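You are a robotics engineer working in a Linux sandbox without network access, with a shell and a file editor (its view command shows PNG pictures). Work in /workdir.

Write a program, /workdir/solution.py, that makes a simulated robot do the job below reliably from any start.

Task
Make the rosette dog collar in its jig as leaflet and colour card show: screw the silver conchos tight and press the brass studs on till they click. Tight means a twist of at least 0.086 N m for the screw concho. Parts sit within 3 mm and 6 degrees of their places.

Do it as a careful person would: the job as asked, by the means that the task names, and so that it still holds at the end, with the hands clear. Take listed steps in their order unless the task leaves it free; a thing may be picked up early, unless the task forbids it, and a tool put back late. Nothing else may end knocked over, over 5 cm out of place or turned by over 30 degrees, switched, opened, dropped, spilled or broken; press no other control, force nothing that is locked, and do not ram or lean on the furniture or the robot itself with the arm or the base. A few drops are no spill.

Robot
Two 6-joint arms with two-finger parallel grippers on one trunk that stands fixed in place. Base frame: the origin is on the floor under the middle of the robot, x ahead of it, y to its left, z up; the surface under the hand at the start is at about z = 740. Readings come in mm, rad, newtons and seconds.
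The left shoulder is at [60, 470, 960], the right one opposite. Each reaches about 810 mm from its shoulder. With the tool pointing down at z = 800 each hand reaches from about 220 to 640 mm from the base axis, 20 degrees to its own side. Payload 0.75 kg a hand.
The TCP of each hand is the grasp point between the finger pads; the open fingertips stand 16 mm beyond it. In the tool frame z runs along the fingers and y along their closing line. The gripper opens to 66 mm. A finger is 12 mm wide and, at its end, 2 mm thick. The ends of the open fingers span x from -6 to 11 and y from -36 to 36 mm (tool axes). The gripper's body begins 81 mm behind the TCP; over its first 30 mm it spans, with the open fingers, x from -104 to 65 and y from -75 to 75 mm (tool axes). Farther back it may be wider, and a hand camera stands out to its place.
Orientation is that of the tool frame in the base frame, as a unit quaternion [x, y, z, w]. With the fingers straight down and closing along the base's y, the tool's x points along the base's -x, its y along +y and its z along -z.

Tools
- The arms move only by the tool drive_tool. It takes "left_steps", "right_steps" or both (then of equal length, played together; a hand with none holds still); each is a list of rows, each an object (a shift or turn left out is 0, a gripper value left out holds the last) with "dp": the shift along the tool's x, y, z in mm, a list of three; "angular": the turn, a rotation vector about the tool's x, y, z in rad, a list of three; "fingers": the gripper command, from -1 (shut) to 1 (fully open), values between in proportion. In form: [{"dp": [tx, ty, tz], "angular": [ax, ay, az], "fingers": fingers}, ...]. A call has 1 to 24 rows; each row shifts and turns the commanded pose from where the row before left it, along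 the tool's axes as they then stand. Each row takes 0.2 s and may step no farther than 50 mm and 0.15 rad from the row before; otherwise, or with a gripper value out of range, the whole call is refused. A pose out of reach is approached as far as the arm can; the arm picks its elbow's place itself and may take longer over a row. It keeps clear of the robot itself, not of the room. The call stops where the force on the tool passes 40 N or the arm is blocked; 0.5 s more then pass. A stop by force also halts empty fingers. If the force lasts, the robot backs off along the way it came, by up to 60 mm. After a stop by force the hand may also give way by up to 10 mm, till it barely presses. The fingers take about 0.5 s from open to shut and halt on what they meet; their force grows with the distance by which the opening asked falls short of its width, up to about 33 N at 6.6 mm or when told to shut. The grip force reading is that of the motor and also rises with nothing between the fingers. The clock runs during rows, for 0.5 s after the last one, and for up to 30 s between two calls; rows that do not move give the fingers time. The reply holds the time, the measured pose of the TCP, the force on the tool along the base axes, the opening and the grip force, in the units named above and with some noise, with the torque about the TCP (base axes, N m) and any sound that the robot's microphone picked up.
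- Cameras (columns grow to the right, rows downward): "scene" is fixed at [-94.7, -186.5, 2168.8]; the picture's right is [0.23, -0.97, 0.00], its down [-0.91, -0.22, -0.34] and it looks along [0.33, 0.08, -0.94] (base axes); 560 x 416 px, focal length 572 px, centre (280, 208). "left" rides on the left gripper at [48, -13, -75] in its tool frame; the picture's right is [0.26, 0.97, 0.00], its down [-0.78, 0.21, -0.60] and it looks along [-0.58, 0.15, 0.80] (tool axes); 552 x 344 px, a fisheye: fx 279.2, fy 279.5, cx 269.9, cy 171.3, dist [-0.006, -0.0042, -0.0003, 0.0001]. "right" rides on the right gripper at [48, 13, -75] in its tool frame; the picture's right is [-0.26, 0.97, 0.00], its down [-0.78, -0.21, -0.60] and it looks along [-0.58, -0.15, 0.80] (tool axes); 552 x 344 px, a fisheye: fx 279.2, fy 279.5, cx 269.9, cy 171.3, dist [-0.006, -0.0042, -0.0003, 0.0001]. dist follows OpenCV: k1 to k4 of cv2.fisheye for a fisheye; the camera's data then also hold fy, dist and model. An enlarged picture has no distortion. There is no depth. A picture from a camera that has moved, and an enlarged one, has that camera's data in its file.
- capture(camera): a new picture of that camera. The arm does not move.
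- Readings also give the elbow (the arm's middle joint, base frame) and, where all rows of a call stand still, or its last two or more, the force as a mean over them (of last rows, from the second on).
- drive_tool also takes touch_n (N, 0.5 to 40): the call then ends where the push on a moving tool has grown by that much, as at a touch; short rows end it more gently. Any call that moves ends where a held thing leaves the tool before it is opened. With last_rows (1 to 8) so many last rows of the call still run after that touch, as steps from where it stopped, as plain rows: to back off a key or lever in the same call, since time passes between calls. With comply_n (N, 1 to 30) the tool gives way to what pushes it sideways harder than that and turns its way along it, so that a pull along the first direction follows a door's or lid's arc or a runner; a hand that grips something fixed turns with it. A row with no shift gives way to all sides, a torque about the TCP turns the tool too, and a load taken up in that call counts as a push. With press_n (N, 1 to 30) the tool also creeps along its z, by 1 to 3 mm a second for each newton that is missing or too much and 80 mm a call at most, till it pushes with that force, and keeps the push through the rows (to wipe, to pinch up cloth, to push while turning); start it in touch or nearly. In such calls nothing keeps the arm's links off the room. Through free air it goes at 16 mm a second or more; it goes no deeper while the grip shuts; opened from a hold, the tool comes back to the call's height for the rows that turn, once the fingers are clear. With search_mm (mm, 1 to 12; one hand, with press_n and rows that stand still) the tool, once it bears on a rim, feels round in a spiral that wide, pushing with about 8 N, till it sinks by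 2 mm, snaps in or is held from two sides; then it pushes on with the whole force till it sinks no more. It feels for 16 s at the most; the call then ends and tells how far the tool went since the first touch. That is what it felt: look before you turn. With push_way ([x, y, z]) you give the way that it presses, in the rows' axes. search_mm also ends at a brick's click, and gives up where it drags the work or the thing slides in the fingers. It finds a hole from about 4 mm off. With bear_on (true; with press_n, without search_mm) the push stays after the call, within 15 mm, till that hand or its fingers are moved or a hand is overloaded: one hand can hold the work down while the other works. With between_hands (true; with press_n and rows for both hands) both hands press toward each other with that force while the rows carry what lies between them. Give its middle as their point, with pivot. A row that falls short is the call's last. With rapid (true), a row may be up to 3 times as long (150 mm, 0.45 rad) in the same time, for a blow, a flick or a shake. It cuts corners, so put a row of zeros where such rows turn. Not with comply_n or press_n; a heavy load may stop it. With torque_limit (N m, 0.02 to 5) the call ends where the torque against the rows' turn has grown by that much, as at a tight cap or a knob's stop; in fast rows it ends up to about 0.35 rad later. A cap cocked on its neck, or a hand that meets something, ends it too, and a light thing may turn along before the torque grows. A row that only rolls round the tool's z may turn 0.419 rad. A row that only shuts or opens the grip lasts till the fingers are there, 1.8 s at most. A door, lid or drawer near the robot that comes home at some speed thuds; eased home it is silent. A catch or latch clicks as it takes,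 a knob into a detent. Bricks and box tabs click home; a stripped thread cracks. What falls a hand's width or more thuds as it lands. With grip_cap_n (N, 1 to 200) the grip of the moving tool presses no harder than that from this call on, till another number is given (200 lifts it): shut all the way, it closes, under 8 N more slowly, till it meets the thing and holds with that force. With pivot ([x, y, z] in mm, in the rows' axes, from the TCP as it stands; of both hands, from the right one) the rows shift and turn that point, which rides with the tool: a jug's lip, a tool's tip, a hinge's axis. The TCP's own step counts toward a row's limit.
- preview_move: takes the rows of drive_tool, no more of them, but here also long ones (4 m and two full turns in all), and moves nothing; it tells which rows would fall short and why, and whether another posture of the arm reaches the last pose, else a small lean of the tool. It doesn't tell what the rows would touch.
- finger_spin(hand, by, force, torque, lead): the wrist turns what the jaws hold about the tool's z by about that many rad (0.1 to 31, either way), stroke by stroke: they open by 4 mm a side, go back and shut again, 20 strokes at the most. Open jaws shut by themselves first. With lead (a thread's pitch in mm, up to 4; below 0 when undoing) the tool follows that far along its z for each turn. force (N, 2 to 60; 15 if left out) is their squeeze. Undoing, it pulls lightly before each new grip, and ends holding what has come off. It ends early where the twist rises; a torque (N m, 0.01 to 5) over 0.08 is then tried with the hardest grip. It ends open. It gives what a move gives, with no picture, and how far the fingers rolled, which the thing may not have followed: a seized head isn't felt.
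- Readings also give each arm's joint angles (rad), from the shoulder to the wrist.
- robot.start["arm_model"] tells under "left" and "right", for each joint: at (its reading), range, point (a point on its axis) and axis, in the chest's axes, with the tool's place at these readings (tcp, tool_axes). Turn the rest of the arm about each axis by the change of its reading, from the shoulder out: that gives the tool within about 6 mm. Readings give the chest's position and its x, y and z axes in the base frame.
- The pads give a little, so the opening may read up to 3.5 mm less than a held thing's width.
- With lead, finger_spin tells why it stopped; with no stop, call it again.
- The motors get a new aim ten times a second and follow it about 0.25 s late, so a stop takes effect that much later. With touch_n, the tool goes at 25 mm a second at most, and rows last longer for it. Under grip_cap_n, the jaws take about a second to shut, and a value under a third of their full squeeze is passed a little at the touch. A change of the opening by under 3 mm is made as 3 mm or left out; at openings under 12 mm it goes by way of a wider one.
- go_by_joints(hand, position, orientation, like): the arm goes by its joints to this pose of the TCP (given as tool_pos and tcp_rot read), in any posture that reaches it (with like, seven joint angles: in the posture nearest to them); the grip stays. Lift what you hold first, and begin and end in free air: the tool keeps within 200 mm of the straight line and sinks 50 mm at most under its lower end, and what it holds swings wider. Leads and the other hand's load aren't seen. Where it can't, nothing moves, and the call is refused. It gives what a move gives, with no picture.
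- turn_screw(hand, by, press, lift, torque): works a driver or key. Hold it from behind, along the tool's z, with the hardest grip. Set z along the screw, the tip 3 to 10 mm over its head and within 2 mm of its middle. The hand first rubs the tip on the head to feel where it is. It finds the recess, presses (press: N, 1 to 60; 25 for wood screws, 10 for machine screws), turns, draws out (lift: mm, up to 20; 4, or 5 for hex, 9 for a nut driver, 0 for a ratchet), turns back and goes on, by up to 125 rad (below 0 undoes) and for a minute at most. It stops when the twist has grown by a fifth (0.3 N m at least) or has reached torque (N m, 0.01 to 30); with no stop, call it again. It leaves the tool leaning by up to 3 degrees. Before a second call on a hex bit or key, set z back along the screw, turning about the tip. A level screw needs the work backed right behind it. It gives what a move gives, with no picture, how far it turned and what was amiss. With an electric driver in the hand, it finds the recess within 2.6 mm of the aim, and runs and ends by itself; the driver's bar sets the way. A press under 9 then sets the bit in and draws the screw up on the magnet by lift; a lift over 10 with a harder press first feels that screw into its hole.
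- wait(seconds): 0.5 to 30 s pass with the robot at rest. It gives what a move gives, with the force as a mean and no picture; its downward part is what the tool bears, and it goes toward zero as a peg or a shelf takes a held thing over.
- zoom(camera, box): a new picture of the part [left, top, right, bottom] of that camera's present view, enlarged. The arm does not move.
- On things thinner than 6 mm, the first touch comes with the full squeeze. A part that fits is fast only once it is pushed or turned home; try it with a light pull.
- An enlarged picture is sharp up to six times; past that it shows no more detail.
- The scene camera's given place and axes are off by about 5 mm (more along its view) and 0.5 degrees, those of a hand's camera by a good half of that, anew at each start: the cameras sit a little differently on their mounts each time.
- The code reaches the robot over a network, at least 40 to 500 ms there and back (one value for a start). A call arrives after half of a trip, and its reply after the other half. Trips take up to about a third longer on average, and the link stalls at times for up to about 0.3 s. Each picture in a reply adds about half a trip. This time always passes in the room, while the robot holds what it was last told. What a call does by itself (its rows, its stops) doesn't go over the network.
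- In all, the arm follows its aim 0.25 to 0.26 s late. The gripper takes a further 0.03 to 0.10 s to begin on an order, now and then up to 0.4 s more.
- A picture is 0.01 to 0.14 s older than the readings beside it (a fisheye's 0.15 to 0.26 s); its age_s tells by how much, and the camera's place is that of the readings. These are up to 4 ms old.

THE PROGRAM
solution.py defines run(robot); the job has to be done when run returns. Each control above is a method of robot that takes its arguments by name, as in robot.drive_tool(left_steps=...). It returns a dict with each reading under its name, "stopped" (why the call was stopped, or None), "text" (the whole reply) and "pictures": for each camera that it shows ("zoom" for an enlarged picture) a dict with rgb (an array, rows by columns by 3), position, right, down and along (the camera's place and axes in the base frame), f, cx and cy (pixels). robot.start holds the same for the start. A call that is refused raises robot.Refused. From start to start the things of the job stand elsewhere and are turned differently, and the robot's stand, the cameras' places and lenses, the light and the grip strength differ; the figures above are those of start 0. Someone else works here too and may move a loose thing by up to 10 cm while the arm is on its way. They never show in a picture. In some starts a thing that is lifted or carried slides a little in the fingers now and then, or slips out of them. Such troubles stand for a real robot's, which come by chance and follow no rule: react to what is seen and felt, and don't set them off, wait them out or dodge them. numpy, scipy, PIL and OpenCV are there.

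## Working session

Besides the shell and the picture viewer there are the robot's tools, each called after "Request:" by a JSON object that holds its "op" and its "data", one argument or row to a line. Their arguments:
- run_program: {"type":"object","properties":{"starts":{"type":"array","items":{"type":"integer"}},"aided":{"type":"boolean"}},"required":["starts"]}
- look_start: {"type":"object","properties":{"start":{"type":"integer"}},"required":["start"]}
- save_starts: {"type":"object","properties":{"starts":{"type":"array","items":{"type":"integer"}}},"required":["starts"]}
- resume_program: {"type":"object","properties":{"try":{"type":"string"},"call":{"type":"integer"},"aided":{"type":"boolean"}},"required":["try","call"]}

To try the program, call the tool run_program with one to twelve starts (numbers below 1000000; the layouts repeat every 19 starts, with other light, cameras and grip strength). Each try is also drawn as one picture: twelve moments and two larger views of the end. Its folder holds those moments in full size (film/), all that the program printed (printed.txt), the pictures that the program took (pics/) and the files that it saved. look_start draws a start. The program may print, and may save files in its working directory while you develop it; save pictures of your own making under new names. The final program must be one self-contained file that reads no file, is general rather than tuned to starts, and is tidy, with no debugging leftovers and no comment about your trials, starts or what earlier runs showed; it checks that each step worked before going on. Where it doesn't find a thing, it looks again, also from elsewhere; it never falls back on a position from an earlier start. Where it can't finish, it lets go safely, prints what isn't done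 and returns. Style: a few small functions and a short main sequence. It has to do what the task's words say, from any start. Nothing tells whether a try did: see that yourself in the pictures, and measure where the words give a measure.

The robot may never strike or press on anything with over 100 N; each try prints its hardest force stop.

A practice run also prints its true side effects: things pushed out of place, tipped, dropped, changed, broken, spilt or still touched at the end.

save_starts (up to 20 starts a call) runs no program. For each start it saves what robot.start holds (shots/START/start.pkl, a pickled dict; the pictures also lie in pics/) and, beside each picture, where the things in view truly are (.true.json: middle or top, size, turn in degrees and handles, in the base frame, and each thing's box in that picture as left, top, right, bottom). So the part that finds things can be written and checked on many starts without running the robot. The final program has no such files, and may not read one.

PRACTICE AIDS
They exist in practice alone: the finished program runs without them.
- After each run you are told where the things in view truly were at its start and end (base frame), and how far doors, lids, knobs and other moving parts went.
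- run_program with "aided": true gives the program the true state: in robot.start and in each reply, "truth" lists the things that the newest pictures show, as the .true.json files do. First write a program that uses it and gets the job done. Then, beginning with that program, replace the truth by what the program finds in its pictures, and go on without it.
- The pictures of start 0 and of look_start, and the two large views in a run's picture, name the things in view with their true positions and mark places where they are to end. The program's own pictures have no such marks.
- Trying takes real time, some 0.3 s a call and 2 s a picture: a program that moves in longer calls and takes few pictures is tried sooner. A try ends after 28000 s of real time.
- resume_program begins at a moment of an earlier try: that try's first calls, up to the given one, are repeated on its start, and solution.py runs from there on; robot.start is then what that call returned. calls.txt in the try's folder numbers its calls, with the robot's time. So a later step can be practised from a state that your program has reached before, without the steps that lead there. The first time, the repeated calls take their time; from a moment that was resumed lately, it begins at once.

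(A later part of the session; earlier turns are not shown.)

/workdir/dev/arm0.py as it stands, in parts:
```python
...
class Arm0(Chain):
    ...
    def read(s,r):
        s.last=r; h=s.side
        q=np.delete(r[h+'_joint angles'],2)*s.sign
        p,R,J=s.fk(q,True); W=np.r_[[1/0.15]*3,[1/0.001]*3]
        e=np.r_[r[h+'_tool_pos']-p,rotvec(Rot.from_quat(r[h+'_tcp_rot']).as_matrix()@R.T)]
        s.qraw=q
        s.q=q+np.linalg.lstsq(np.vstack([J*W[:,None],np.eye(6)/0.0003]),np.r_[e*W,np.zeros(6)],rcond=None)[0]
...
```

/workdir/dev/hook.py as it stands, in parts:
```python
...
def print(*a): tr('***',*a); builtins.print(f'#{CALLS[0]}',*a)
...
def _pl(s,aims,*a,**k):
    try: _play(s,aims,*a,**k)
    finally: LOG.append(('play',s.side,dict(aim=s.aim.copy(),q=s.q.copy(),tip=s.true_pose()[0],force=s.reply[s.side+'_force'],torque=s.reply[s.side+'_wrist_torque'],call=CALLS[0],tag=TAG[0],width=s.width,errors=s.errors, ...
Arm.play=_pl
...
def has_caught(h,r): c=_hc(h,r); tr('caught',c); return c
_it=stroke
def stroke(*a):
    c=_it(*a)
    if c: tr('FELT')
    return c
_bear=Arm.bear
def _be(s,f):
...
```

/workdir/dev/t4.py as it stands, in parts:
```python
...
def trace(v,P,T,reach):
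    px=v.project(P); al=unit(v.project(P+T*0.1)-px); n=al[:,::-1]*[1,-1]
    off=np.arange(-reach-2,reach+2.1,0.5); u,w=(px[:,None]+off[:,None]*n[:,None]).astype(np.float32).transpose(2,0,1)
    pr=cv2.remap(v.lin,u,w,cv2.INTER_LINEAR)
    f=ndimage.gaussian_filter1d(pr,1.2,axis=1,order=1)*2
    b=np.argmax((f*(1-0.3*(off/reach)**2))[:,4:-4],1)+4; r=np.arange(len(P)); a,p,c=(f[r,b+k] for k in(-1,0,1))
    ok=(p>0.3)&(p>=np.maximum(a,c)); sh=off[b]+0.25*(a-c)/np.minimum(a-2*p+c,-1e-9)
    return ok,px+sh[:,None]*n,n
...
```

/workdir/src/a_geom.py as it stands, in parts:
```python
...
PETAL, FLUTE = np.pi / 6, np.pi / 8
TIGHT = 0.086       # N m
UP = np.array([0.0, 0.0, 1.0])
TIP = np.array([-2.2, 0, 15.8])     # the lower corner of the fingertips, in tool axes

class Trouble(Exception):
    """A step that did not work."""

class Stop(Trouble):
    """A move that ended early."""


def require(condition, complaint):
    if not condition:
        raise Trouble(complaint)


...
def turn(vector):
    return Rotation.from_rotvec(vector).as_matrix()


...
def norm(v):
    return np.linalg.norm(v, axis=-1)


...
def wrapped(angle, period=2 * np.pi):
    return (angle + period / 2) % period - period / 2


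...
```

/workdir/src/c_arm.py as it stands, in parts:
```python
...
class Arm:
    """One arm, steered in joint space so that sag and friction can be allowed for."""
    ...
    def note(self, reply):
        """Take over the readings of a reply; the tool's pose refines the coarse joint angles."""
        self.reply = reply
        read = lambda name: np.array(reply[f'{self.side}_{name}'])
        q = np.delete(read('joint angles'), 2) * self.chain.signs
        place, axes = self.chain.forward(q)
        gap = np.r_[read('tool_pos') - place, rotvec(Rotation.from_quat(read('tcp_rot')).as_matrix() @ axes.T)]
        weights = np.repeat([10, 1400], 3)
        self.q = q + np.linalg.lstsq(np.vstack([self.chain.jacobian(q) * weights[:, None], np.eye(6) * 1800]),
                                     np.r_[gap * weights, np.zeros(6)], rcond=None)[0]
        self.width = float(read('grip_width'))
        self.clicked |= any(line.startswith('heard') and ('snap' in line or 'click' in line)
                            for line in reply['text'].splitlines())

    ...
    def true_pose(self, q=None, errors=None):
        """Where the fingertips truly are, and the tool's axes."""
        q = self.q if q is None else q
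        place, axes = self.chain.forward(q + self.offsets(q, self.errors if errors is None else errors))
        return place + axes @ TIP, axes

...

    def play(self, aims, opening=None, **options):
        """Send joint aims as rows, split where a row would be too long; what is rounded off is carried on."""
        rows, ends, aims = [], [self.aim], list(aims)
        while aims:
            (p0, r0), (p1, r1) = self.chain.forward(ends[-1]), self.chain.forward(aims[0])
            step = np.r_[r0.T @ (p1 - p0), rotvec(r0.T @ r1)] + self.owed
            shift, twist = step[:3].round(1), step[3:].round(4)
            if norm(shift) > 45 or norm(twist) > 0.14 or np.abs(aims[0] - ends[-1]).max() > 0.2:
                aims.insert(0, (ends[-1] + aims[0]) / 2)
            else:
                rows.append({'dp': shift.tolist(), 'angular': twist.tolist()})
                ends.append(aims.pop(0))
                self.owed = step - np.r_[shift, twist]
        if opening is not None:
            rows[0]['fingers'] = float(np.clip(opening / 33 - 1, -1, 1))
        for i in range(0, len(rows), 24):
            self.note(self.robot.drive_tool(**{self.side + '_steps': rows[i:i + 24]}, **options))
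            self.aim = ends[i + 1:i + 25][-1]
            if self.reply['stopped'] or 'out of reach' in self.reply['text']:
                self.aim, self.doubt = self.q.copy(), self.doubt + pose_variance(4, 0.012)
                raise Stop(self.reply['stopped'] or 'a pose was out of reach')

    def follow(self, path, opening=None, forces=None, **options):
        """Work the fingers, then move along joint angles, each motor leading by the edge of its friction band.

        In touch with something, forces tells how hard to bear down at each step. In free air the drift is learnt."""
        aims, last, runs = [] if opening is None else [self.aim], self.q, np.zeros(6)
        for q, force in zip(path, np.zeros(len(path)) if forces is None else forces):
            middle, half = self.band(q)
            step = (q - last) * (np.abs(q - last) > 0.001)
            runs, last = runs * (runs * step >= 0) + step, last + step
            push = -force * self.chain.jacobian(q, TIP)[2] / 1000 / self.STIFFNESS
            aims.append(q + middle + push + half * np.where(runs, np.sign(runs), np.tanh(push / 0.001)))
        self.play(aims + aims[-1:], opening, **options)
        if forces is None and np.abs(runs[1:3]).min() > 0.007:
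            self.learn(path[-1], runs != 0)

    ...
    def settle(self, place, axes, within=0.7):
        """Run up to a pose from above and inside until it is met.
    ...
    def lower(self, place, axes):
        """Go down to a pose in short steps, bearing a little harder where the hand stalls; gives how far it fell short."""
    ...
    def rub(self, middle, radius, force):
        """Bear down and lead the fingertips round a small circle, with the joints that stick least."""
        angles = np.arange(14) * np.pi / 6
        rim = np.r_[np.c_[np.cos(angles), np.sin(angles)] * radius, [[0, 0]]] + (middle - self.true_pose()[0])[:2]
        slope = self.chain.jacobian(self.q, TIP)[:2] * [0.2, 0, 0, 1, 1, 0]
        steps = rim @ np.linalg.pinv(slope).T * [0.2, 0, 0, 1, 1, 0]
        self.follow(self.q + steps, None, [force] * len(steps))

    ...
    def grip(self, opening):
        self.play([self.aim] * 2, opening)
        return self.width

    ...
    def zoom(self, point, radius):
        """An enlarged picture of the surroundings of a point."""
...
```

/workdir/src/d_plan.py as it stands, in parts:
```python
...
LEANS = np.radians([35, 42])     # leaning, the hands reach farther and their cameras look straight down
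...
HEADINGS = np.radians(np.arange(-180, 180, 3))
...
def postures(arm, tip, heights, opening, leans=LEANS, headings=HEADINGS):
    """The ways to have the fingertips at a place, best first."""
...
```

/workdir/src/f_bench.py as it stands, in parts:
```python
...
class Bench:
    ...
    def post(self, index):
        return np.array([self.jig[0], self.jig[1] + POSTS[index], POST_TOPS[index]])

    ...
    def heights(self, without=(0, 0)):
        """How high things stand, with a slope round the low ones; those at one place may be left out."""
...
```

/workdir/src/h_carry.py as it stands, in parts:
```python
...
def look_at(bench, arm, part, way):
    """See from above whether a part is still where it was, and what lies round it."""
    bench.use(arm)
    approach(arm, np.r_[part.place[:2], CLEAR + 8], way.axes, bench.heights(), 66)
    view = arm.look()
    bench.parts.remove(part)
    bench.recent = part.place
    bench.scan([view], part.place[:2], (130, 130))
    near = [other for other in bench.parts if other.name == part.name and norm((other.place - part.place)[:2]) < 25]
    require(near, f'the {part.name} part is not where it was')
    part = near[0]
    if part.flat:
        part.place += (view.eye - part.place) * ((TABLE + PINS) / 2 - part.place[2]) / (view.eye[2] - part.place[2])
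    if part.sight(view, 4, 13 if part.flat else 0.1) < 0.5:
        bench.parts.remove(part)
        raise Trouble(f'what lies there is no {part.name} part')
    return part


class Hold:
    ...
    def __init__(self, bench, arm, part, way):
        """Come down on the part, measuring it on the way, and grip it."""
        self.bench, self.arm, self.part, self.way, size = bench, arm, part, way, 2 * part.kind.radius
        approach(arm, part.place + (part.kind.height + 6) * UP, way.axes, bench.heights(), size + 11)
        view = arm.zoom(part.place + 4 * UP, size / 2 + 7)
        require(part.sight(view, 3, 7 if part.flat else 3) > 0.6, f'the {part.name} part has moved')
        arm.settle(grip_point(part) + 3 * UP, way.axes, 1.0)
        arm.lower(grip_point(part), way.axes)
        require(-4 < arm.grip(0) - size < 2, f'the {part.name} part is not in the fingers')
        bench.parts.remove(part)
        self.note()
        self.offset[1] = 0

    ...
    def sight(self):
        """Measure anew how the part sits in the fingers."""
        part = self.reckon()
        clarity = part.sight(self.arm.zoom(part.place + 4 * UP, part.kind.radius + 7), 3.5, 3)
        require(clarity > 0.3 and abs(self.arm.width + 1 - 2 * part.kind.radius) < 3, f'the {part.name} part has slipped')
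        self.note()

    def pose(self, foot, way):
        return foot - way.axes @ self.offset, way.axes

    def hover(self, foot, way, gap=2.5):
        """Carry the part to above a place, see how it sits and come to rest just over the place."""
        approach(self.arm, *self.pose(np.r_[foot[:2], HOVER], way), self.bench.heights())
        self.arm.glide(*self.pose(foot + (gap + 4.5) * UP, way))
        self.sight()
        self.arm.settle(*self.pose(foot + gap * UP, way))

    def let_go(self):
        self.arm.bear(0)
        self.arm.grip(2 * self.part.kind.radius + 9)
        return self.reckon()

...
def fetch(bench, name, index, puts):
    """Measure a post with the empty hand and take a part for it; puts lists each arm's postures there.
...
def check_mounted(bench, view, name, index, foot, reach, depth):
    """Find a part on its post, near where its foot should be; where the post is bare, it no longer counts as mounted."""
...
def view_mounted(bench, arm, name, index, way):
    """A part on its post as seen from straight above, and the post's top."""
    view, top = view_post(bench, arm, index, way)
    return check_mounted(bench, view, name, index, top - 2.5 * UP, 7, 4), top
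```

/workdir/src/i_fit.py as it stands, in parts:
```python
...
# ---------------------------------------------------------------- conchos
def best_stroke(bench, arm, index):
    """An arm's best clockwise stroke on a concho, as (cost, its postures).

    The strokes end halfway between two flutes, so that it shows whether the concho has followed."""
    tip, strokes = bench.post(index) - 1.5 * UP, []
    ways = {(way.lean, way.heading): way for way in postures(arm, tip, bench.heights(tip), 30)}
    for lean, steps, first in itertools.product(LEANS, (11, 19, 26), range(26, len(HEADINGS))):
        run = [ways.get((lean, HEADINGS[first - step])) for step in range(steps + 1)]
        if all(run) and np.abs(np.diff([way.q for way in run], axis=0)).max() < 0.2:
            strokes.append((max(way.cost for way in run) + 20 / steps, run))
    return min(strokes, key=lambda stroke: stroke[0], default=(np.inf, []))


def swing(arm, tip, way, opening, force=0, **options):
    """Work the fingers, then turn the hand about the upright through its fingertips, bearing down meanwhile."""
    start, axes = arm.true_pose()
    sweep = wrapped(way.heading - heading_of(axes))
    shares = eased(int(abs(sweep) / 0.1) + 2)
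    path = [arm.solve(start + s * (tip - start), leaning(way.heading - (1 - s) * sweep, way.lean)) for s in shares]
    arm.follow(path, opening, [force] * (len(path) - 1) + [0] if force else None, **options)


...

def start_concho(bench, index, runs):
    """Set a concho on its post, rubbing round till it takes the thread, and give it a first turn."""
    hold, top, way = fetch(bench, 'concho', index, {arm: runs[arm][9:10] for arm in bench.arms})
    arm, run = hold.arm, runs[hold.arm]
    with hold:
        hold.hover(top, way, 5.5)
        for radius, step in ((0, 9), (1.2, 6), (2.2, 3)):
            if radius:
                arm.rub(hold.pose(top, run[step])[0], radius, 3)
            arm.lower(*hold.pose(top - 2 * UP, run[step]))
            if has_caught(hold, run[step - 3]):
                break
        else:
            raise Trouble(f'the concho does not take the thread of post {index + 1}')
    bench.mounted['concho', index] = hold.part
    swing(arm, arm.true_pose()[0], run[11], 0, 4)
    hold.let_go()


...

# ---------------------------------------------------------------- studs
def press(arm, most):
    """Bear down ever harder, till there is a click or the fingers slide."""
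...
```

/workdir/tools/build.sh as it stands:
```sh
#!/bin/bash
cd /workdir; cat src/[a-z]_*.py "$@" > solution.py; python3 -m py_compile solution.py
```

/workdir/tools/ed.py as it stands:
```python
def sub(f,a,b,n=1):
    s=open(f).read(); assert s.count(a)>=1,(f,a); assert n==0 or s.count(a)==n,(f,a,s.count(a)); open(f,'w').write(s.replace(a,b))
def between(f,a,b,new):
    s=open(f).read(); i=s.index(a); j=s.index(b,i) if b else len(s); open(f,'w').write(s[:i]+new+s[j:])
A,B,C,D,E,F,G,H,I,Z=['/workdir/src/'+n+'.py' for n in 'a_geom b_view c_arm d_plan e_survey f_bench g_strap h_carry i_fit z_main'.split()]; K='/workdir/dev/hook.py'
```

```bash
cd /workdir && cp -r src bak/src_045 && python3 - <<'EOF'
exec(open('tools/ed.py').read())
between(I,"def best_stroke(","def swing(",'''def best_stroke(bench, arm, index, leans, lengths):
    """An arm's best clockwise stroke on a concho, as (cost, its postures); lengths count steps of heading."""
    tip, strokes = bench.post(index) - 1.5 * UP, []
    ways = {(way.lean, way.heading): way for way in postures(arm, tip, bench.heights(tip), 30, leans)}
    for lean, steps, first in itertools.product(leans, lengths, range(max(lengths), len(HEADINGS))):
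        run = [ways.get((lean, HEADINGS[first - step])) for step in range(steps + 1)]
        if all(run) and np.abs(np.diff([way.q for way in run], axis=0)).max() < 0.2:
            strokes.append((max(way.cost for way in run) + 20 / steps, run))
    return min(strokes, key=lambda stroke: stroke[0], default=(np.inf, []))


''')
sub(I,"def swing(arm, tip, way, opening, force=0, **options):","def swing(arm, tip, way, opening, force=0):")
sub(I,"if force else None, **options)","if force else None)")
between(I,"def start_concho(","\n# ---------------------------------------------------------------- studs",'''def start_concho(bench, index):
    """Set a concho on its post, rubbing round till it takes the thread, and give it a first turn."""
    runs = {arm: best_stroke(bench, arm, index, LEANS, (6, 9))[1] for arm in bench.arms}
    hold, top, way = fetch(bench, 'concho', index, {arm: run[-1:] for arm, run in runs.items()})
    arm, tries = hold.arm, runs[hold.arm][::-3]
    with hold:
        hold.hover(top, way, 5.5)
        for radius, here, back in zip((0, 1.2, 2.2), tries, tries[1:]):
            if radius:
                arm.rub(hold.pose(top, here)[0], radius, 3)
            arm.lower(*hold.pose(top - 2 * UP, here))
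            if has_caught(hold, back):
                break
        else:
            raise Trouble(f'the concho does not take the thread of post {index + 1}')
    bench.mounted['concho', index] = hold.part
    swing(arm, arm.true_pose()[0], way, 0, 4)
    hold.let_go()


def tighten(bench, arm, index, first, last):
    """Screw a concho down stroke by stroke, till it is seen to stand still under more twist than is asked for."""
    end = view_mounted(bench, arm, 'concho', index, last)[0].place
    concho, top = view_mounted(bench, arm, 'concho', index, first)
    shift = end - concho.place      # the two postures have the concho at slightly different places
    tip, stuck = concho.place + 3 * UP, 0
    arm.grip(30)
    for _ in range(int(12 * 2 * np.pi / (first.heading - last.heading))):
        tip[2], yaw = min(tip[2], concho.place[2] + 3.3), concho.yaw
        if norm(arm.true_pose()[0] - tip) > 1.8:
            arm.settle(tip, first.axes, 1.0)
        swing(arm, np.r_[tip[:2], arm.true_pose()[0][2]] + shift, last, 0, 4)
        firm = 17 < arm.width < 20 and arm.squeeze * SLIP_LEVER > TIGHT
        swing(arm, tip, first, 30)
        check_mounted(bench, arm.zoom(concho.place + 8 * UP, 20), 'concho', index, concho.place, 4, 3)
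        stuck = stuck + 1 if firm and abs(wrapped(concho.yaw - yaw, FLUTE)) < FLUTE / 5 else 0
        if stuck >= 3:
            return require(concho.place[2] < top[2] - 2.5, f'the concho on post {index + 1} jams before it is down')
    raise Trouble(f'the concho on post {index + 1} does not get tight')


def fit_concho(bench, index):
    """Start a concho and tighten it; the strokes end halfway between two flutes, so that it shows whether it follows."""
    if ('concho', index) not in bench.mounted:
        start_concho(bench, index)
    strokes = [(*best_stroke(bench, arm, index, (*LEANS, np.radians(46)), (4, 11, 19, 26)), arm) for arm in bench.arms]
    _, run, arm = min(strokes, key=lambda stroke: stroke[0])
    require(run, f'no hand can turn a concho on post {index + 1}')
    tighten(bench, arm, index, run[0], run[-1])

''')
sub(A,"TIGHT = 0.086       # N m\n","TIGHT = 0.086       # N m\nSLIP_LEVER = 0.0045     # N m of twist that the pads pass to a concho before they slip, for each newton of squeeze\n")
sub(C,"self.width = float(read('grip_width'))","self.width, self.squeeze = float(read('grip_width')), float(read('gripper_force'))")
sub(C,"def play(self, aims, opening=None, **options):","def play(self, aims, opening=None):")
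sub(C,"rows[i:i + 24]}, **options))","rows[i:i + 24]}))")
sub(C,"def follow(self, path, opening=None, forces=None, **options):","def follow(self, path, opening=None, forces=None):")
sub(C,"aims + aims[-1:], opening, **options)","aims + aims[-1:], opening)")
sub(C,"raise Stop(","raise Trouble(")
sub(A,'''class Stop(Trouble):
    """A move that ended early."""


''','')
sub(H,"part.sight(view, 3, 7 if part.flat else 3)","part.sight(view, 4.5, 7 if part.flat else 3)")
between(K,"_it=stroke","_bear=Arm.bear","")
sub(K,"width=s.width,errors=s.errors,bias","width=s.width,squeeze=s.squeeze,errors=s.errors,bias")
EOF
grep -n "Stop" src/*.py; tools/build.sh dev/hook.py && python3 tools/lint.py 2>&1 | grep -v unused | head
```

```text
lines 1499 long 3
```

```bash
cd /workdir && cat > dev/t49.py <<'EOF'
import sys,re,glob
for run in sys.argv[1:]:
  for f in sorted(glob.glob(f'/workdir/runs/{run}*/trace.txt')):
    out=[]; top=None; z=[]
    def flush():
        if z and top is not None and 'concho' in title: out.append('%s first %.1f last %.1f %.1f %.1f n%d'%(title[-1],z[0]-top,z[-5]-top,z[-3]-top,z[-1]-top,len(z)//2) if len(z)>5 else '-')
    title=''
    for l in open(f):
        if '=====' in l: flush(); title=re.search(r'===== (.*) t \d',l)[1]; z=[]; top=None
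        m=re.search(r'level \d.*\[(.*)\]',l)
        if m: top=773.4+float(m[1].split()[2]); z=[]
        m=re.search(r'sight concho zoom \[(.*?)\]',l)
        if m: z.append(float(m[1].split()[2]))
    flush(); print(f.split('/')[3],' | '.join(out))
EOF
python3 dev/t49.py 045 044_start38 043_start4 043_start11 043_start21
```

```text
045_start39 3 first 1.0 last -3.2 -3.3 -3.4 n31 | 5 first -0.1 last -1.6 -4.2 -4.7 n44 | 7 first -0.0 last -4.4 -4.7 -3.8 n34
045_start49 3 first 0.8 last -4.1 -3.8 -3.5 n33 | 5 first -0.2 last -3.9 -4.2 -4.1 n41 | 7 first 0.7 last -4.4 -3.9 -3.5 n42
045_start50 3 first -3.1 last -3.7 -3.7 -3.6 n10 | 5 first -0.1 last -4.8 -4.7 -4.6 n70
045_start51 3 first 1.5 last -3.0 -3.3 -3.0 n31 | 5 first -0.1 last -1.7 -3.2 -4.6 n36 | 7 first 0.0 last -2.4 -2.7 -2.7 n27
045_start52 3 first 1.2 last -2.8 -2.7 -2.9 n42 | 5 first -4.2 last -4.2 -3.4 -3.4 n3 | 7 first 0.1 last -4.1 -4.4 -4.2 n41
045_start53 3 first 1.1 last -3.5 -3.3 -3.4 n32 | 5 first 0.0 last -3.8 -4.1 -3.8 n47 | 7 first -0.1 last -4.3 -4.2 -4.1 n41
044_start38 3 first -0.1 last -3.2 -4.0 -3.3 n41 | 5 first -0.1 last -3.5 -3.1 -3.8 n75 | 7 first -3.4 last -3.1 -2.8 -2.7 n6
043_start4 3 first 1.5 last -5.9 -6.4 -5.9 n34 | 5 first 0.2 last -4.7 -4.2 -4.7 n34 | 7 first -1.2 last -5.1 -5.1 -5.6 n46
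043_start11 3 first -3.8 last -3.8 -4.3 -3.8 n34 | 5 first -1.2 last -4.6 -5.1 -5.6 n67 | 7 first 1.5 last -6.4 -5.9 -6.4 n44
043_start21 3 first -2.5 last -5.5 -3.0 -4.0 n71 | 5 first -1.2 last -5.5 -5.1 -5.5 n73 | 7 first -2.5 last -5.4 -5.9 -5.4 n73
```

```bash
cd /workdir && python3 - <<'EOF'
exec(open('tools/ed.py').read())
sub(I,"concho.place[2] < top[2] - 2.5","concho.place[2] < top[2] - 1.5")
EOF
tools/build.sh dev/hook.py
```

```text
(no output)
```

Request:
{"op": "run_program", "data": {
  "starts": [69,41,43,44,45,47,48,54]
}}

```text
start 69: the program ran to its end; ended at 2960 s after 1445 calls; force stops 1, the hardest at 40 N; side effects: none; picture: runs/046_start69/film.png
truly, at the start (base frame, mm): face strap middle [488.0, 78.0, 756.0], turned -102.0 degrees; large leather rosette middle [504.0, 348.0, 760.0], turned -89.0 degrees; large leather rosette middle [506.0, 290.0, 760.0], turned -89.0 degrees; large leather rosette middle [503.0, 406.0, 760.0], turned -89.0 degrees; small leather rosette middle [446.0, 289.0, 760.0], turned -89.0 degrees; small leather rosette middle [443.0, 405.0, 760.0], turned -89.0 degrees; small leather rosette middle [444.0, 347.0, 760.0], turned -89.0 degrees; screw concho middle [415.0, 51.0, 745.0], turned -8.0 degrees; screw concho middle [393.0, -223.0, 745.0], turned -141.0 degrees; screw concho middle [490.0, -123.0, 745.0], turned -128.0 degrees; brass stud middle [376.0, 329.0, 746.0], turned 41.0 degrees; brass stud middle [407.0, 211.0, 746.0], turned 66.0 degrees; brass stud middle [398.0, -139.0, 746.0], turned 38.0 degrees; brass stud middle [468.0, -195.0, 746.0], turned -171.0 degrees; brass stud middle [623.0, -310.0, 746.0], turned 82.0 degrees; brass stud middle [507.0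, -181.0, 746.0], turned 159.0 degrees
truly, at the end (base frame, mm): face strap middle [587.0, 70.0, 758.0], turned -90.0 degrees; large leather rosette middle [587.0, 156.0, 762.0], turned -151.0 degrees; large leather rosette middle [588.0, 71.0, 762.0], turned -151.0 degrees; large leather rosette middle [586.0, -15.0, 762.0], turned 175.0 degrees; small leather rosette middle [587.0, 156.0, 767.0], turned -151.0 degrees; small leather rosette middle [587.0, 71.0, 767.0], turned 175.0 degrees; small leather rosette middle [587.0, -14.0, 767.0], turned 143.0 degrees; screw concho middle [587.0, 155.0, 774.0], turned -48.0 degrees; screw concho middle [587.0, 70.0, 774.0], turned -102.0 degrees; screw concho middle [587.0, -15.0, 774.0], turned -97.0 degrees; brass stud middle [587.0, 222.0, 766.0], turned 76.0 degrees; brass stud middle [587.0, 195.0, 766.0], turned 36.0 degrees; brass stud middle [587.0, 113.0, 766.0], turned 58.0 degrees; brass stud middle [587.0, -82.0, 766.0], turned 146.0 degrees; brass stud middle [587.0, 28.0, 766.0], turned 66.0 degrees; brass stud middle [587.0, -55.0, 766.0], turned 126.0 degrees
#1150 stud on post 4: the part does not find its post
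#1197 stud on post 4: the part does not find its post
#1244 stud on post 4: the part does not find its post
#1294 stud on post 4: the part does not find its post
#1369 stud on post 6: stopped in row 3 (right hand): the force on the tool passed its limit at 40 N (the readings are from after the stop); the commanded pose is now the measured one
#1445 The collar is done.
#1445 t 2960 cpu 291

start 41: the program ran to its end; ended at 2636 s after 1214 calls; force stops 0; side effects: none; picture: runs/046_start41/film.png
truly, at the start (base frame, mm): face strap middle [439.0, -32.0, 756.0], turned -89.0 degrees; large leather rosette middle [443.0, 243.0, 760.0], turned -114.0 degrees; large leather rosette middle [419.0, 190.0, 760.0], turned -114.0 degrees; large leather rosette middle [466.0, 297.0, 760.0], turned -114.0 degrees; small leather rosette middle [364.0, 215.0, 760.0], turned -114.0 degrees; small leather rosette middle [411.0, 321.0, 760.0], turned -114.0 degrees; small leather rosette middle [388.0, 268.0, 760.0], turned -114.0 degrees; screw concho middle [343.0, -168.0, 745.0], turned 134.0 degrees; screw concho middle [383.0, -110.0, 745.0], turned 17.0 degrees; screw concho middle [422.0, -335.0, 745.0], turned -161.0 degrees; brass stud middle [386.0, -47.0, 746.0], turned 87.0 degrees; brass stud middle [396.0, -222.0, 746.0], turned 108.0 degrees; brass stud middle [552.0, 246.0, 746.0], turned -37.0 degrees; brass stud middle [470.0, -318.0, 746.0], turned 118.0 degrees; brass stud middle [430.0, -282.0, 746.0], turned 13.0 degrees; brass stud middle [371.0, -332.0, 746.0], turned -75.0 degrees
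truly, at the end (base frame, mm): face strap middle [537.0, -30.0, 758.0], turned -90.0 degrees; large leather rosette middle [537.0, 55.0, 762.0], turned -179.0 degrees; large leather rosette middle [538.0, -30.0, 762.0], turned -50.0 degrees; large leather rosette middle [538.0, -114.0, 762.0], turned -143.0 degrees; small leather rosette middle [537.0, 55.0, 767.0], turned -62.0 degrees; small leather rosette middle [538.0, -30.0, 767.0], turned 164.0 degrees; small leather rosette middle [538.0, -115.0, 767.0], turned -96.0 degrees; screw concho middle [538.0, -115.0, 774.0], turned 5.0 degrees; screw concho middle [538.0, 55.0, 774.0], turned 10.0 degrees; screw concho middle [538.0, -30.0, 774.0], turned -97.0 degrees; brass stud middle [538.0, 95.0, 766.0], turned 100.0 degrees; brass stud middle [538.0, -72.0, 766.0], turned 65.0 degrees; brass stud middle [538.0, 122.0, 766.0], turned -59.0 degrees; brass stud middle [538.0, -182.0, 766.0], turned 107.0 degrees; brass stud middle [538.0, 13.0, 766.0], turned 101.0 degrees; brass stud middle [538.0, -155.0, 766.0], turned -98.0 degrees
truly, parts that move: door lever turns from 0 (shut) to 40 (open) degrees: -0 at the start, -0 to -0 on the way, -0 at the end
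#1108 stud on post 6: the stud part has moved
#1113 stud on post 6: the stud part is not where it was
#1214 The collar is done.
#1214 t 2636 cpu 263

start 43: the program ran to its end; ended at 3117 s after 1286 calls; force stops 0; side effects: none; picture: runs/046_start43/film.png
truly, at the start (base frame, mm): face strap middle [507.0, -24.0, 756.0], turned -87.0 degrees; large leather rosette middle [502.0, 263.0, 760.0], turned -92.0 degrees; large leather rosette middle [500.0, 205.0, 760.0], turned -92.0 degrees; large leather rosette middle [504.0, 321.0, 760.0], turned -92.0 degrees; small leather rosette middle [440.0, 207.0, 760.0], turned -92.0 degrees; small leather rosette middle [444.0, 323.0, 760.0], turned -92.0 degrees; small leather rosette middle [442.0, 265.0, 760.0], turned -92.0 degrees; screw concho middle [639.0, -459.0, 745.0], turned -166.0 degrees; screw concho middle [481.0, -275.0, 745.0], turned 48.0 degrees; screw concho middle [586.0, -403.0, 745.0], turned 23.0 degrees; brass stud middle [396.0, 384.0, 746.0], turned 122.0 degrees; brass stud middle [386.0, 165.0, 746.0], turned -60.0 degrees; brass stud middle [405.0, 51.0, 746.0], turned 5.0 degrees; brass stud middle [392.0, -58.0, 746.0], turned -111.0 degrees; brass stud middle [366.0, -107.0, 746.0], turned -123.0 degrees; brass stud middle [493.0, -208.0, 746.0], turned -87.0 degrees
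truly, at the end (base frame, mm): face strap middle [586.0, -29.0, 758.0], turned -90.0 degrees; large leather rosette middle [586.0, 55.0, 762.0], turned -148.0 degrees; large leather rosette middle [587.0, -31.0, 762.0], turned -178.0 degrees; large leather rosette middle [587.0, -115.0, 762.0], turned -113.0 degrees; small leather rosette middle [586.0, 55.0, 767.0], turned -139.0 degrees; small leather rosette middle [587.0, -30.0, 767.0], turned 160.0 degrees; small leather rosette middle [587.0, -115.0, 767.0], turned -119.0 degrees; screw concho middle [587.0, -30.0, 774.0], turned -137.0 degrees; screw concho middle [587.0, 55.0, 774.0], turned 4.0 degrees; screw concho middle [587.0, -115.0, 774.0], turned 39.0 degrees; brass stud middle [587.0, 95.0, 766.0], turned 34.0 degrees; brass stud middle [587.0, 13.0, 766.0], turned -129.0 degrees; brass stud middle [587.0, -72.0, 766.0], turned -22.0 degrees; brass stud middle [587.0, 122.0, 766.0], turned -83.0 degrees; brass stud middle [587.0, -182.0, 766.0], turned 168.0 degrees; brass stud middle [587.0, -155.0, 766.0], turned -115.0 degrees
#1286 The collar is done.
#1286 t 3117 cpu 279

start 44: the program ran to its end; ended at 1690 s after 545 calls; force stops 0; side effects: none; picture: runs/046_start44/film.png
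truly, at the start (base frame, mm): face strap middle [403.0, -75.0, 756.0], turned -90.0 degrees; large leather rosette middle [403.0, 222.0, 760.0], turned -94.0 degrees; large leather rosette middle [399.0, 164.0, 760.0], turned -94.0 degrees; large leather rosette middle [408.0, 280.0, 760.0], turned -94.0 degrees; small leather rosette middle [339.0, 169.0, 760.0], turned -94.0 degrees; small leather rosette middle [348.0, 284.0, 760.0], turned -94.0 degrees; small leather rosette middle [344.0, 227.0, 760.0], turned -94.0 degrees; screw concho middle [378.0, -343.0, 745.0], turned 56.0 degrees; screw concho middle [386.0, -474.0, 745.0], turned 95.0 degrees; screw concho middle [417.0, -389.0, 745.0], turned -11.0 degrees; brass stud middle [342.0, -97.0, 746.0], turned -42.0 degrees; brass stud middle [357.0, 4.0, 746.0], turned 22.0 degrees; brass stud middle [369.0, -300.0, 746.0], turned 167.0 degrees; brass stud middle [298.0, -263.0, 746.0], turned -12.0 degrees; brass stud middle [284.0, -181.0, 746.0], turned 34.0 degrees; brass stud middle [349.0, -206.0, 746.0], turned -74.0 degrees
truly, at the end (base frame, mm): face strap middle [486.0, -80.0, 758.0], turned -90.0 degrees; large leather rosette middle [486.0, 5.0, 762.0], turned -148.0 degrees; large leather rosette middle [487.0, -80.0, 762.0], turned -178.0 degrees; large leather rosette middle [486.0, -165.0, 762.0], turned -121.0 degrees; small leather rosette middle [338.0, 169.0, 760.0], turned -94.0 degrees; small leather rosette middle [346.0, 284.0, 760.0], turned -94.0 degrees; small leather rosette middle [342.0, 227.0, 760.0], turned -94.0 degrees; screw concho middle [378.0, -343.0, 745.0], turned 56.0 degrees; screw concho middle [386.0, -474.0, 745.0], turned 95.0 degrees; screw concho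 middle [417.0, -389.0, 745.0], turned -11.0 degrees; brass stud middle [342.0, -97.0, 746.0], turned -42.0 degrees; brass stud middle [357.0, 4.0, 746.0], turned 22.0 degrees; brass stud middle [369.0, -300.0, 746.0], turned 167.0 degrees; brass stud middle [298.0, -263.0, 746.0], turned -12.0 degrees; brass stud middle [284.0, -181.0, 746.0], turned 34.0 degrees; brass stud middle [349.0, -206.0, 746.0], turned -74.0 degrees
#219 large purple rosette: the purple rosette does not lie flat
#288 large purple rosette: no loose purple part is to be seen
#352 large purple rosette: no loose purple part is to be seen
#416 large purple rosette: no loose purple part is to be seen
#480 large purple rosette: no loose purple part is to be seen
#544 large purple rosette: no loose purple part is to be seen
#545 Not done: large purple rosette, small yellow rosette, small white rosette, small orange rosette, concho on post 3, concho on post 5, concho on post 7, stud on post 1, stud on post 2, stud on post 4, stud on post 6, stud on post 8, stud on post 9
#545 t 1690 cpu 126

start 45: the program ran to its end; ended at 2718 s after 1211 calls; force stops 0; side effects: none; picture: runs/046_start45/film.png
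truly, at the start (base frame, mm): face strap middle [414.0, -47.0, 756.0], turned -86.0 degrees; large leather rosette middle [425.0, 280.0, 760.0], turned -85.0 degrees; large leather rosette middle [430.0, 223.0, 760.0], turned -85.0 degrees; large leather rosette middle [419.0, 338.0, 760.0], turned -85.0 degrees; small leather rosette middle [370.0, 217.0, 760.0], turned -85.0 degrees; small leather rosette middle [359.0, 332.0, 760.0], turned -85.0 degrees; small leather rosette middle [365.0, 275.0, 760.0], turned -85.0 degrees; screw concho middle [444.0, -322.0, 745.0], turned -50.0 degrees; screw concho middle [438.0, -248.0, 745.0], turned -106.0 degrees; screw concho middle [397.0, -359.0, 745.0], turned 135.0 degrees; brass stud middle [336.0, 70.0, 746.0], turned 152.0 degrees; brass stud middle [351.0, -72.0, 746.0], turned -61.0 degrees; brass stud middle [564.0, 294.0, 746.0], turned -83.0 degrees; brass stud middle [396.0, -252.0, 746.0], turned -108.0 degrees; brass stud middle [390.0, -296.0, 746.0], turned -103.0 degrees; brass stud middle [470.0, 62.0, 746.0], turned -65.0 degrees
truly, at the end (base frame, mm): face strap middle [538.0, -29.0, 758.0], turned -90.0 degrees; large leather rosette middle [537.0, 55.0, 762.0], turned -152.0 degrees; large leather rosette middle [538.0, -30.0, 762.0], turned -31.0 degrees; large leather rosette middle [537.0, -114.0, 762.0], turned -124.0 degrees; small leather rosette middle [537.0, 55.0, 767.0], turned -20.0 degrees; small leather rosette middle [538.0, -30.0, 767.0], turned 148.0 degrees; small leather rosette middle [538.0, -114.0, 767.0], turned -156.0 degrees; screw concho middle [537.0, -30.0, 774.0], turned -9.0 degrees; screw concho middle [537.0, 55.0, 774.0], turned 170.0 degrees; screw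 concho middle [537.0, -115.0, 774.0], turned 159.0 degrees; brass stud middle [537.0, -155.0, 766.0], turned 128.0 degrees; brass stud middle [537.0, 95.0, 766.0], turned -37.0 degrees; brass stud middle [537.0, 122.0, 766.0], turned -116.0 degrees; brass stud middle [537.0, -72.0, 766.0], turned -155.0 degrees; brass stud middle [537.0, 13.0, 766.0], turned -171.0 degrees; brass stud middle [537.0, -182.0, 766.0], turned -59.0 degrees
#197 large purple rosette: stopped in row 3 (right hand): the held thing left the tool; the commanded pose is now the measured one
#971 concho on post 7: stopped in row 13 (right hand): the held thing left the tool; the commanded pose is now the measured one
#1211 The collar is done.
#1211 t 2718 cpu 265

start 47: the program ran to its end; ended at 2822 s after 1390 calls; force stops 0; side effects: none; picture: runs/046_start47/film.png
truly, at the start (base frame, mm): face strap middle [501.0, 16.0, 756.0], turned -90.0 degrees; large leather rosette middle [492.0, 315.0, 760.0], turned -92.0 degrees; large leather rosette middle [490.0, 257.0, 760.0], turned -92.0 degrees; large leather rosette middle [494.0, 373.0, 760.0], turned -92.0 degrees; small leather rosette middle [430.0, 260.0, 760.0], turned -92.0 degrees; small leather rosette middle [434.0, 376.0, 760.0], turned -92.0 degrees; small leather rosette middle [432.0, 318.0, 760.0], turned -92.0 degrees; screw concho middle [441.0, -150.0, 745.0], turned -64.0 degrees; screw concho middle [596.0, -286.0, 745.0], turned 72.0 degrees; screw concho middle [461.0, -224.0, 745.0], turned -176.0 degrees; brass stud middle [440.0, -77.0, 746.0], turned 73.0 degrees; brass stud middle [390.0, -29.0, 746.0], turned 135.0 degrees; brass stud middle [389.0, -132.0, 746.0], turned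 -151.0 degrees; brass stud middle [450.0, 181.0, 746.0], turned 53.0 degrees; brass stud middle [526.0, -376.0, 746.0], turned 147.0 degrees; brass stud middle [546.0, 128.0, 746.0], turned -10.0 degrees
truly, at the end (base frame, mm): face strap middle [586.0, 21.0, 758.0], turned -90.0 degrees; large leather rosette middle [587.0, 105.0, 762.0], turned -150.0 degrees; large leather rosette middle [587.0, 20.0, 762.0], turned 175.0 degrees; large leather rosette middle [586.0, -64.0, 762.0], turned -158.0 degrees; small leather rosette middle [586.0, 105.0, 767.0], turned -149.0 degrees; small leather rosette middle [587.0, 19.0, 767.0], turned 162.0 degrees; small leather rosette middle [586.0, -65.0, 767.0], turned -133.0 degrees; screw concho middle [587.0, -65.0, 774.0], turned -56.0 degrees; screw concho middle [587.0, 20.0, 774.0], turned 105.0 degrees; screw concho middle [587.0, 105.0, 774.0], turned -167.0 degrees; brass stud middle [587.0, 63.0, 766.0], turned 90.0 degrees; brass stud middle [587.0, -22.0, 766.0], turned 78.0 degrees; brass stud middle [587.0, -132.0, 766.0], turned 156.0 degrees; brass stud middle [587.0, 145.0, 766.0], turned 105.0 degrees; brass stud middle [587.0, -105.0, 766.0], turned -147.0 degrees; brass stud middle [587.0, 172.0, 766.0], turned 2.0 degrees
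#1390 The collar is done.
#1390 t 2822 cpu 279

start 48: the program ran to its end; ended at 2926 s after 1443 calls; force stops 1, the hardest at 40 N; side effects: none; picture: runs/046_start48/film.png
truly, at the start (base frame, mm): face strap middle [507.0, -34.0, 756.0], turned -91.0 degrees; large leather rosette middle [489.0, 293.0, 760.0], turned -102.0 degrees; large leather rosette middle [477.0, 237.0, 760.0], turned -102.0 degrees; large leather rosette middle [502.0, 350.0, 760.0], turned -102.0 degrees; small leather rosette middle [418.0, 250.0, 760.0], turned -102.0 degrees; small leather rosette middle [443.0, 363.0, 760.0], turned -102.0 degrees; small leather rosette middle [431.0, 306.0, 760.0], turned -102.0 degrees; screw concho middle [418.0, -11.0, 745.0], turned -104.0 degrees; screw concho middle [501.0, -244.0, 745.0], turned -20.0 degrees; screw concho middle [547.0, -361.0, 745.0], turned -165.0 degrees; brass stud middle [444.0, 90.0, 746.0], turned 74.0 degrees; brass stud middle [458.0, 43.0, 746.0], turned -109.0 degrees; brass stud middle [388.0, 65.0, 746.0], turned -79.0 degrees; brass stud middle [407.0, -213.0, 746.0], turned -176.0 degrees; brass stud middle [464.0, -397.0, 746.0], turned -106.0 degrees; brass stud middle [452.0, -162.0, 746.0], turned 69.0 degrees
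truly, at the end (base frame, mm): face strap middle [587.0, -31.0, 758.0], turned -90.0 degrees; large leather rosette middle [587.0, 54.0, 762.0], turned 179.0 degrees; large leather rosette middle [587.0, -30.0, 762.0], turned -35.0 degrees; large leather rosette middle [587.0, -116.0, 762.0], turned -138.0 degrees; small leather rosette middle [587.0, 54.0, 767.0], turned -64.0 degrees; small leather rosette middle [587.0, -30.0, 767.0], turned 162.0 degrees; small leather rosette middle [587.0, -116.0, 767.0], turned -99.0 degrees; screw concho middle [587.0, 55.0, 774.0], turned -157.0 degrees; screw concho middle [587.0, -30.0, 774.0], turned 0.0 degrees; screw concho middle [587.0, -115.0, 774.0], turned 128.0 degrees; brass stud middle [587.0, 95.0, 766.0], turned 57.0 degrees; brass stud middle [587.0, 122.0, 766.0], turned -85.0 degrees; brass stud middle [587.0, 13.0, 766.0], turned 1.0 degrees; brass stud middle [587.0, -72.0, 766.0], turned 124.0 degrees; brass stud middle [587.0, -182.0, 766.0], turned -49.0 degrees; brass stud middle [587.0, -155.0, 766.0], turned 38.0 degrees
#1218 stud on post 4: stopped in row 3 (left hand): the force on the tool passed its limit at 40 N (the readings are from after the stop); the commanded pose is now the measured one
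#1276 stud on post 6: the part does not find its post
#1360 stud on post 8: the part does not find its post
#1443 The collar is done.
#1443 t 2926 cpu 285

start 54: the program ran to its end; ended at 2378 s after 1139 calls; force stops 0; side effects: none; picture: runs/046_start54/film.png
truly, at the start (base frame, mm): face strap middle [405.0, 26.0, 756.0], turned -94.0 degrees; large leather rosette middle [396.0, 356.0, 760.0], turned -90.0 degrees; large leather rosette middle [396.0, 298.0, 760.0], turned -90.0 degrees; large leather rosette middle [397.0, 414.0, 760.0], turned -90.0 degrees; small leather rosette middle [336.0, 298.0, 760.0], turned -90.0 degrees; small leather rosette middle [337.0, 414.0, 760.0], turned -90.0 degrees; small leather rosette middle [336.0, 356.0, 760.0], turned -90.0 degrees; screw concho middle [459.0, -328.0, 745.0], turned -21.0 degrees; screw concho middle [454.0, -276.0, 745.0], turned 6.0 degrees; screw concho middle [325.0, 34.0, 745.0], turned 124.0 degrees; brass stud middle [295.0, 196.0, 746.0], turned -29.0 degrees; brass stud middle [340.0, 172.0, 746.0], turned 98.0 degrees; brass stud middle [429.0, -208.0, 746.0], turned 67.0 degrees; brass stud middle [355.0, -212.0, 746.0], turned 70.0 degrees; brass stud middle [341.0, -132.0, 746.0], turned -5.0 degrees; brass stud middle [302.0, -128.0, 746.0], turned 137.0 degrees
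truly, at the end (base frame, mm): face strap middle [488.0, 20.0, 758.0], turned -90.0 degrees; large leather rosette middle [488.0, 106.0, 762.0], turned -151.0 degrees; large leather rosette middle [487.0, 20.0, 762.0], turned -149.0 degrees; large leather rosette middle [488.0, -65.0, 762.0], turned 150.0 degrees; small leather rosette middle [488.0, 106.0, 767.0], turned -151.0 degrees; small leather rosette middle [487.0, 21.0, 767.0], turned -174.0 degrees; small leather rosette middle [487.0, -65.0, 767.0], turned 129.0 degrees; screw concho middle [487.0, 20.0, 774.0], turned 42.0 degrees; screw concho middle [487.0, -65.0, 774.0], turned 20.0 degrees; screw concho middle [487.0, 105.0, 774.0], turned 59.0 degrees; brass stud middle [487.0, 172.0, 766.0], turned -46.0 degrees; brass stud middle [487.0, 145.0, 766.0], turned 88.0 degrees; brass stud middle [487.0, -132.0, 766.0], turned 63.0 degrees; brass stud middle [487.0, -22.0, 766.0], turned 24.0 degrees; brass stud middle [487.0, -105.0, 766.0], turned -30.0 degrees; brass stud middle [487.0, 63.0, 766.0], turned 154.0 degrees
#1139 The collar is done.
#1139 t 2378 cpu 226
```

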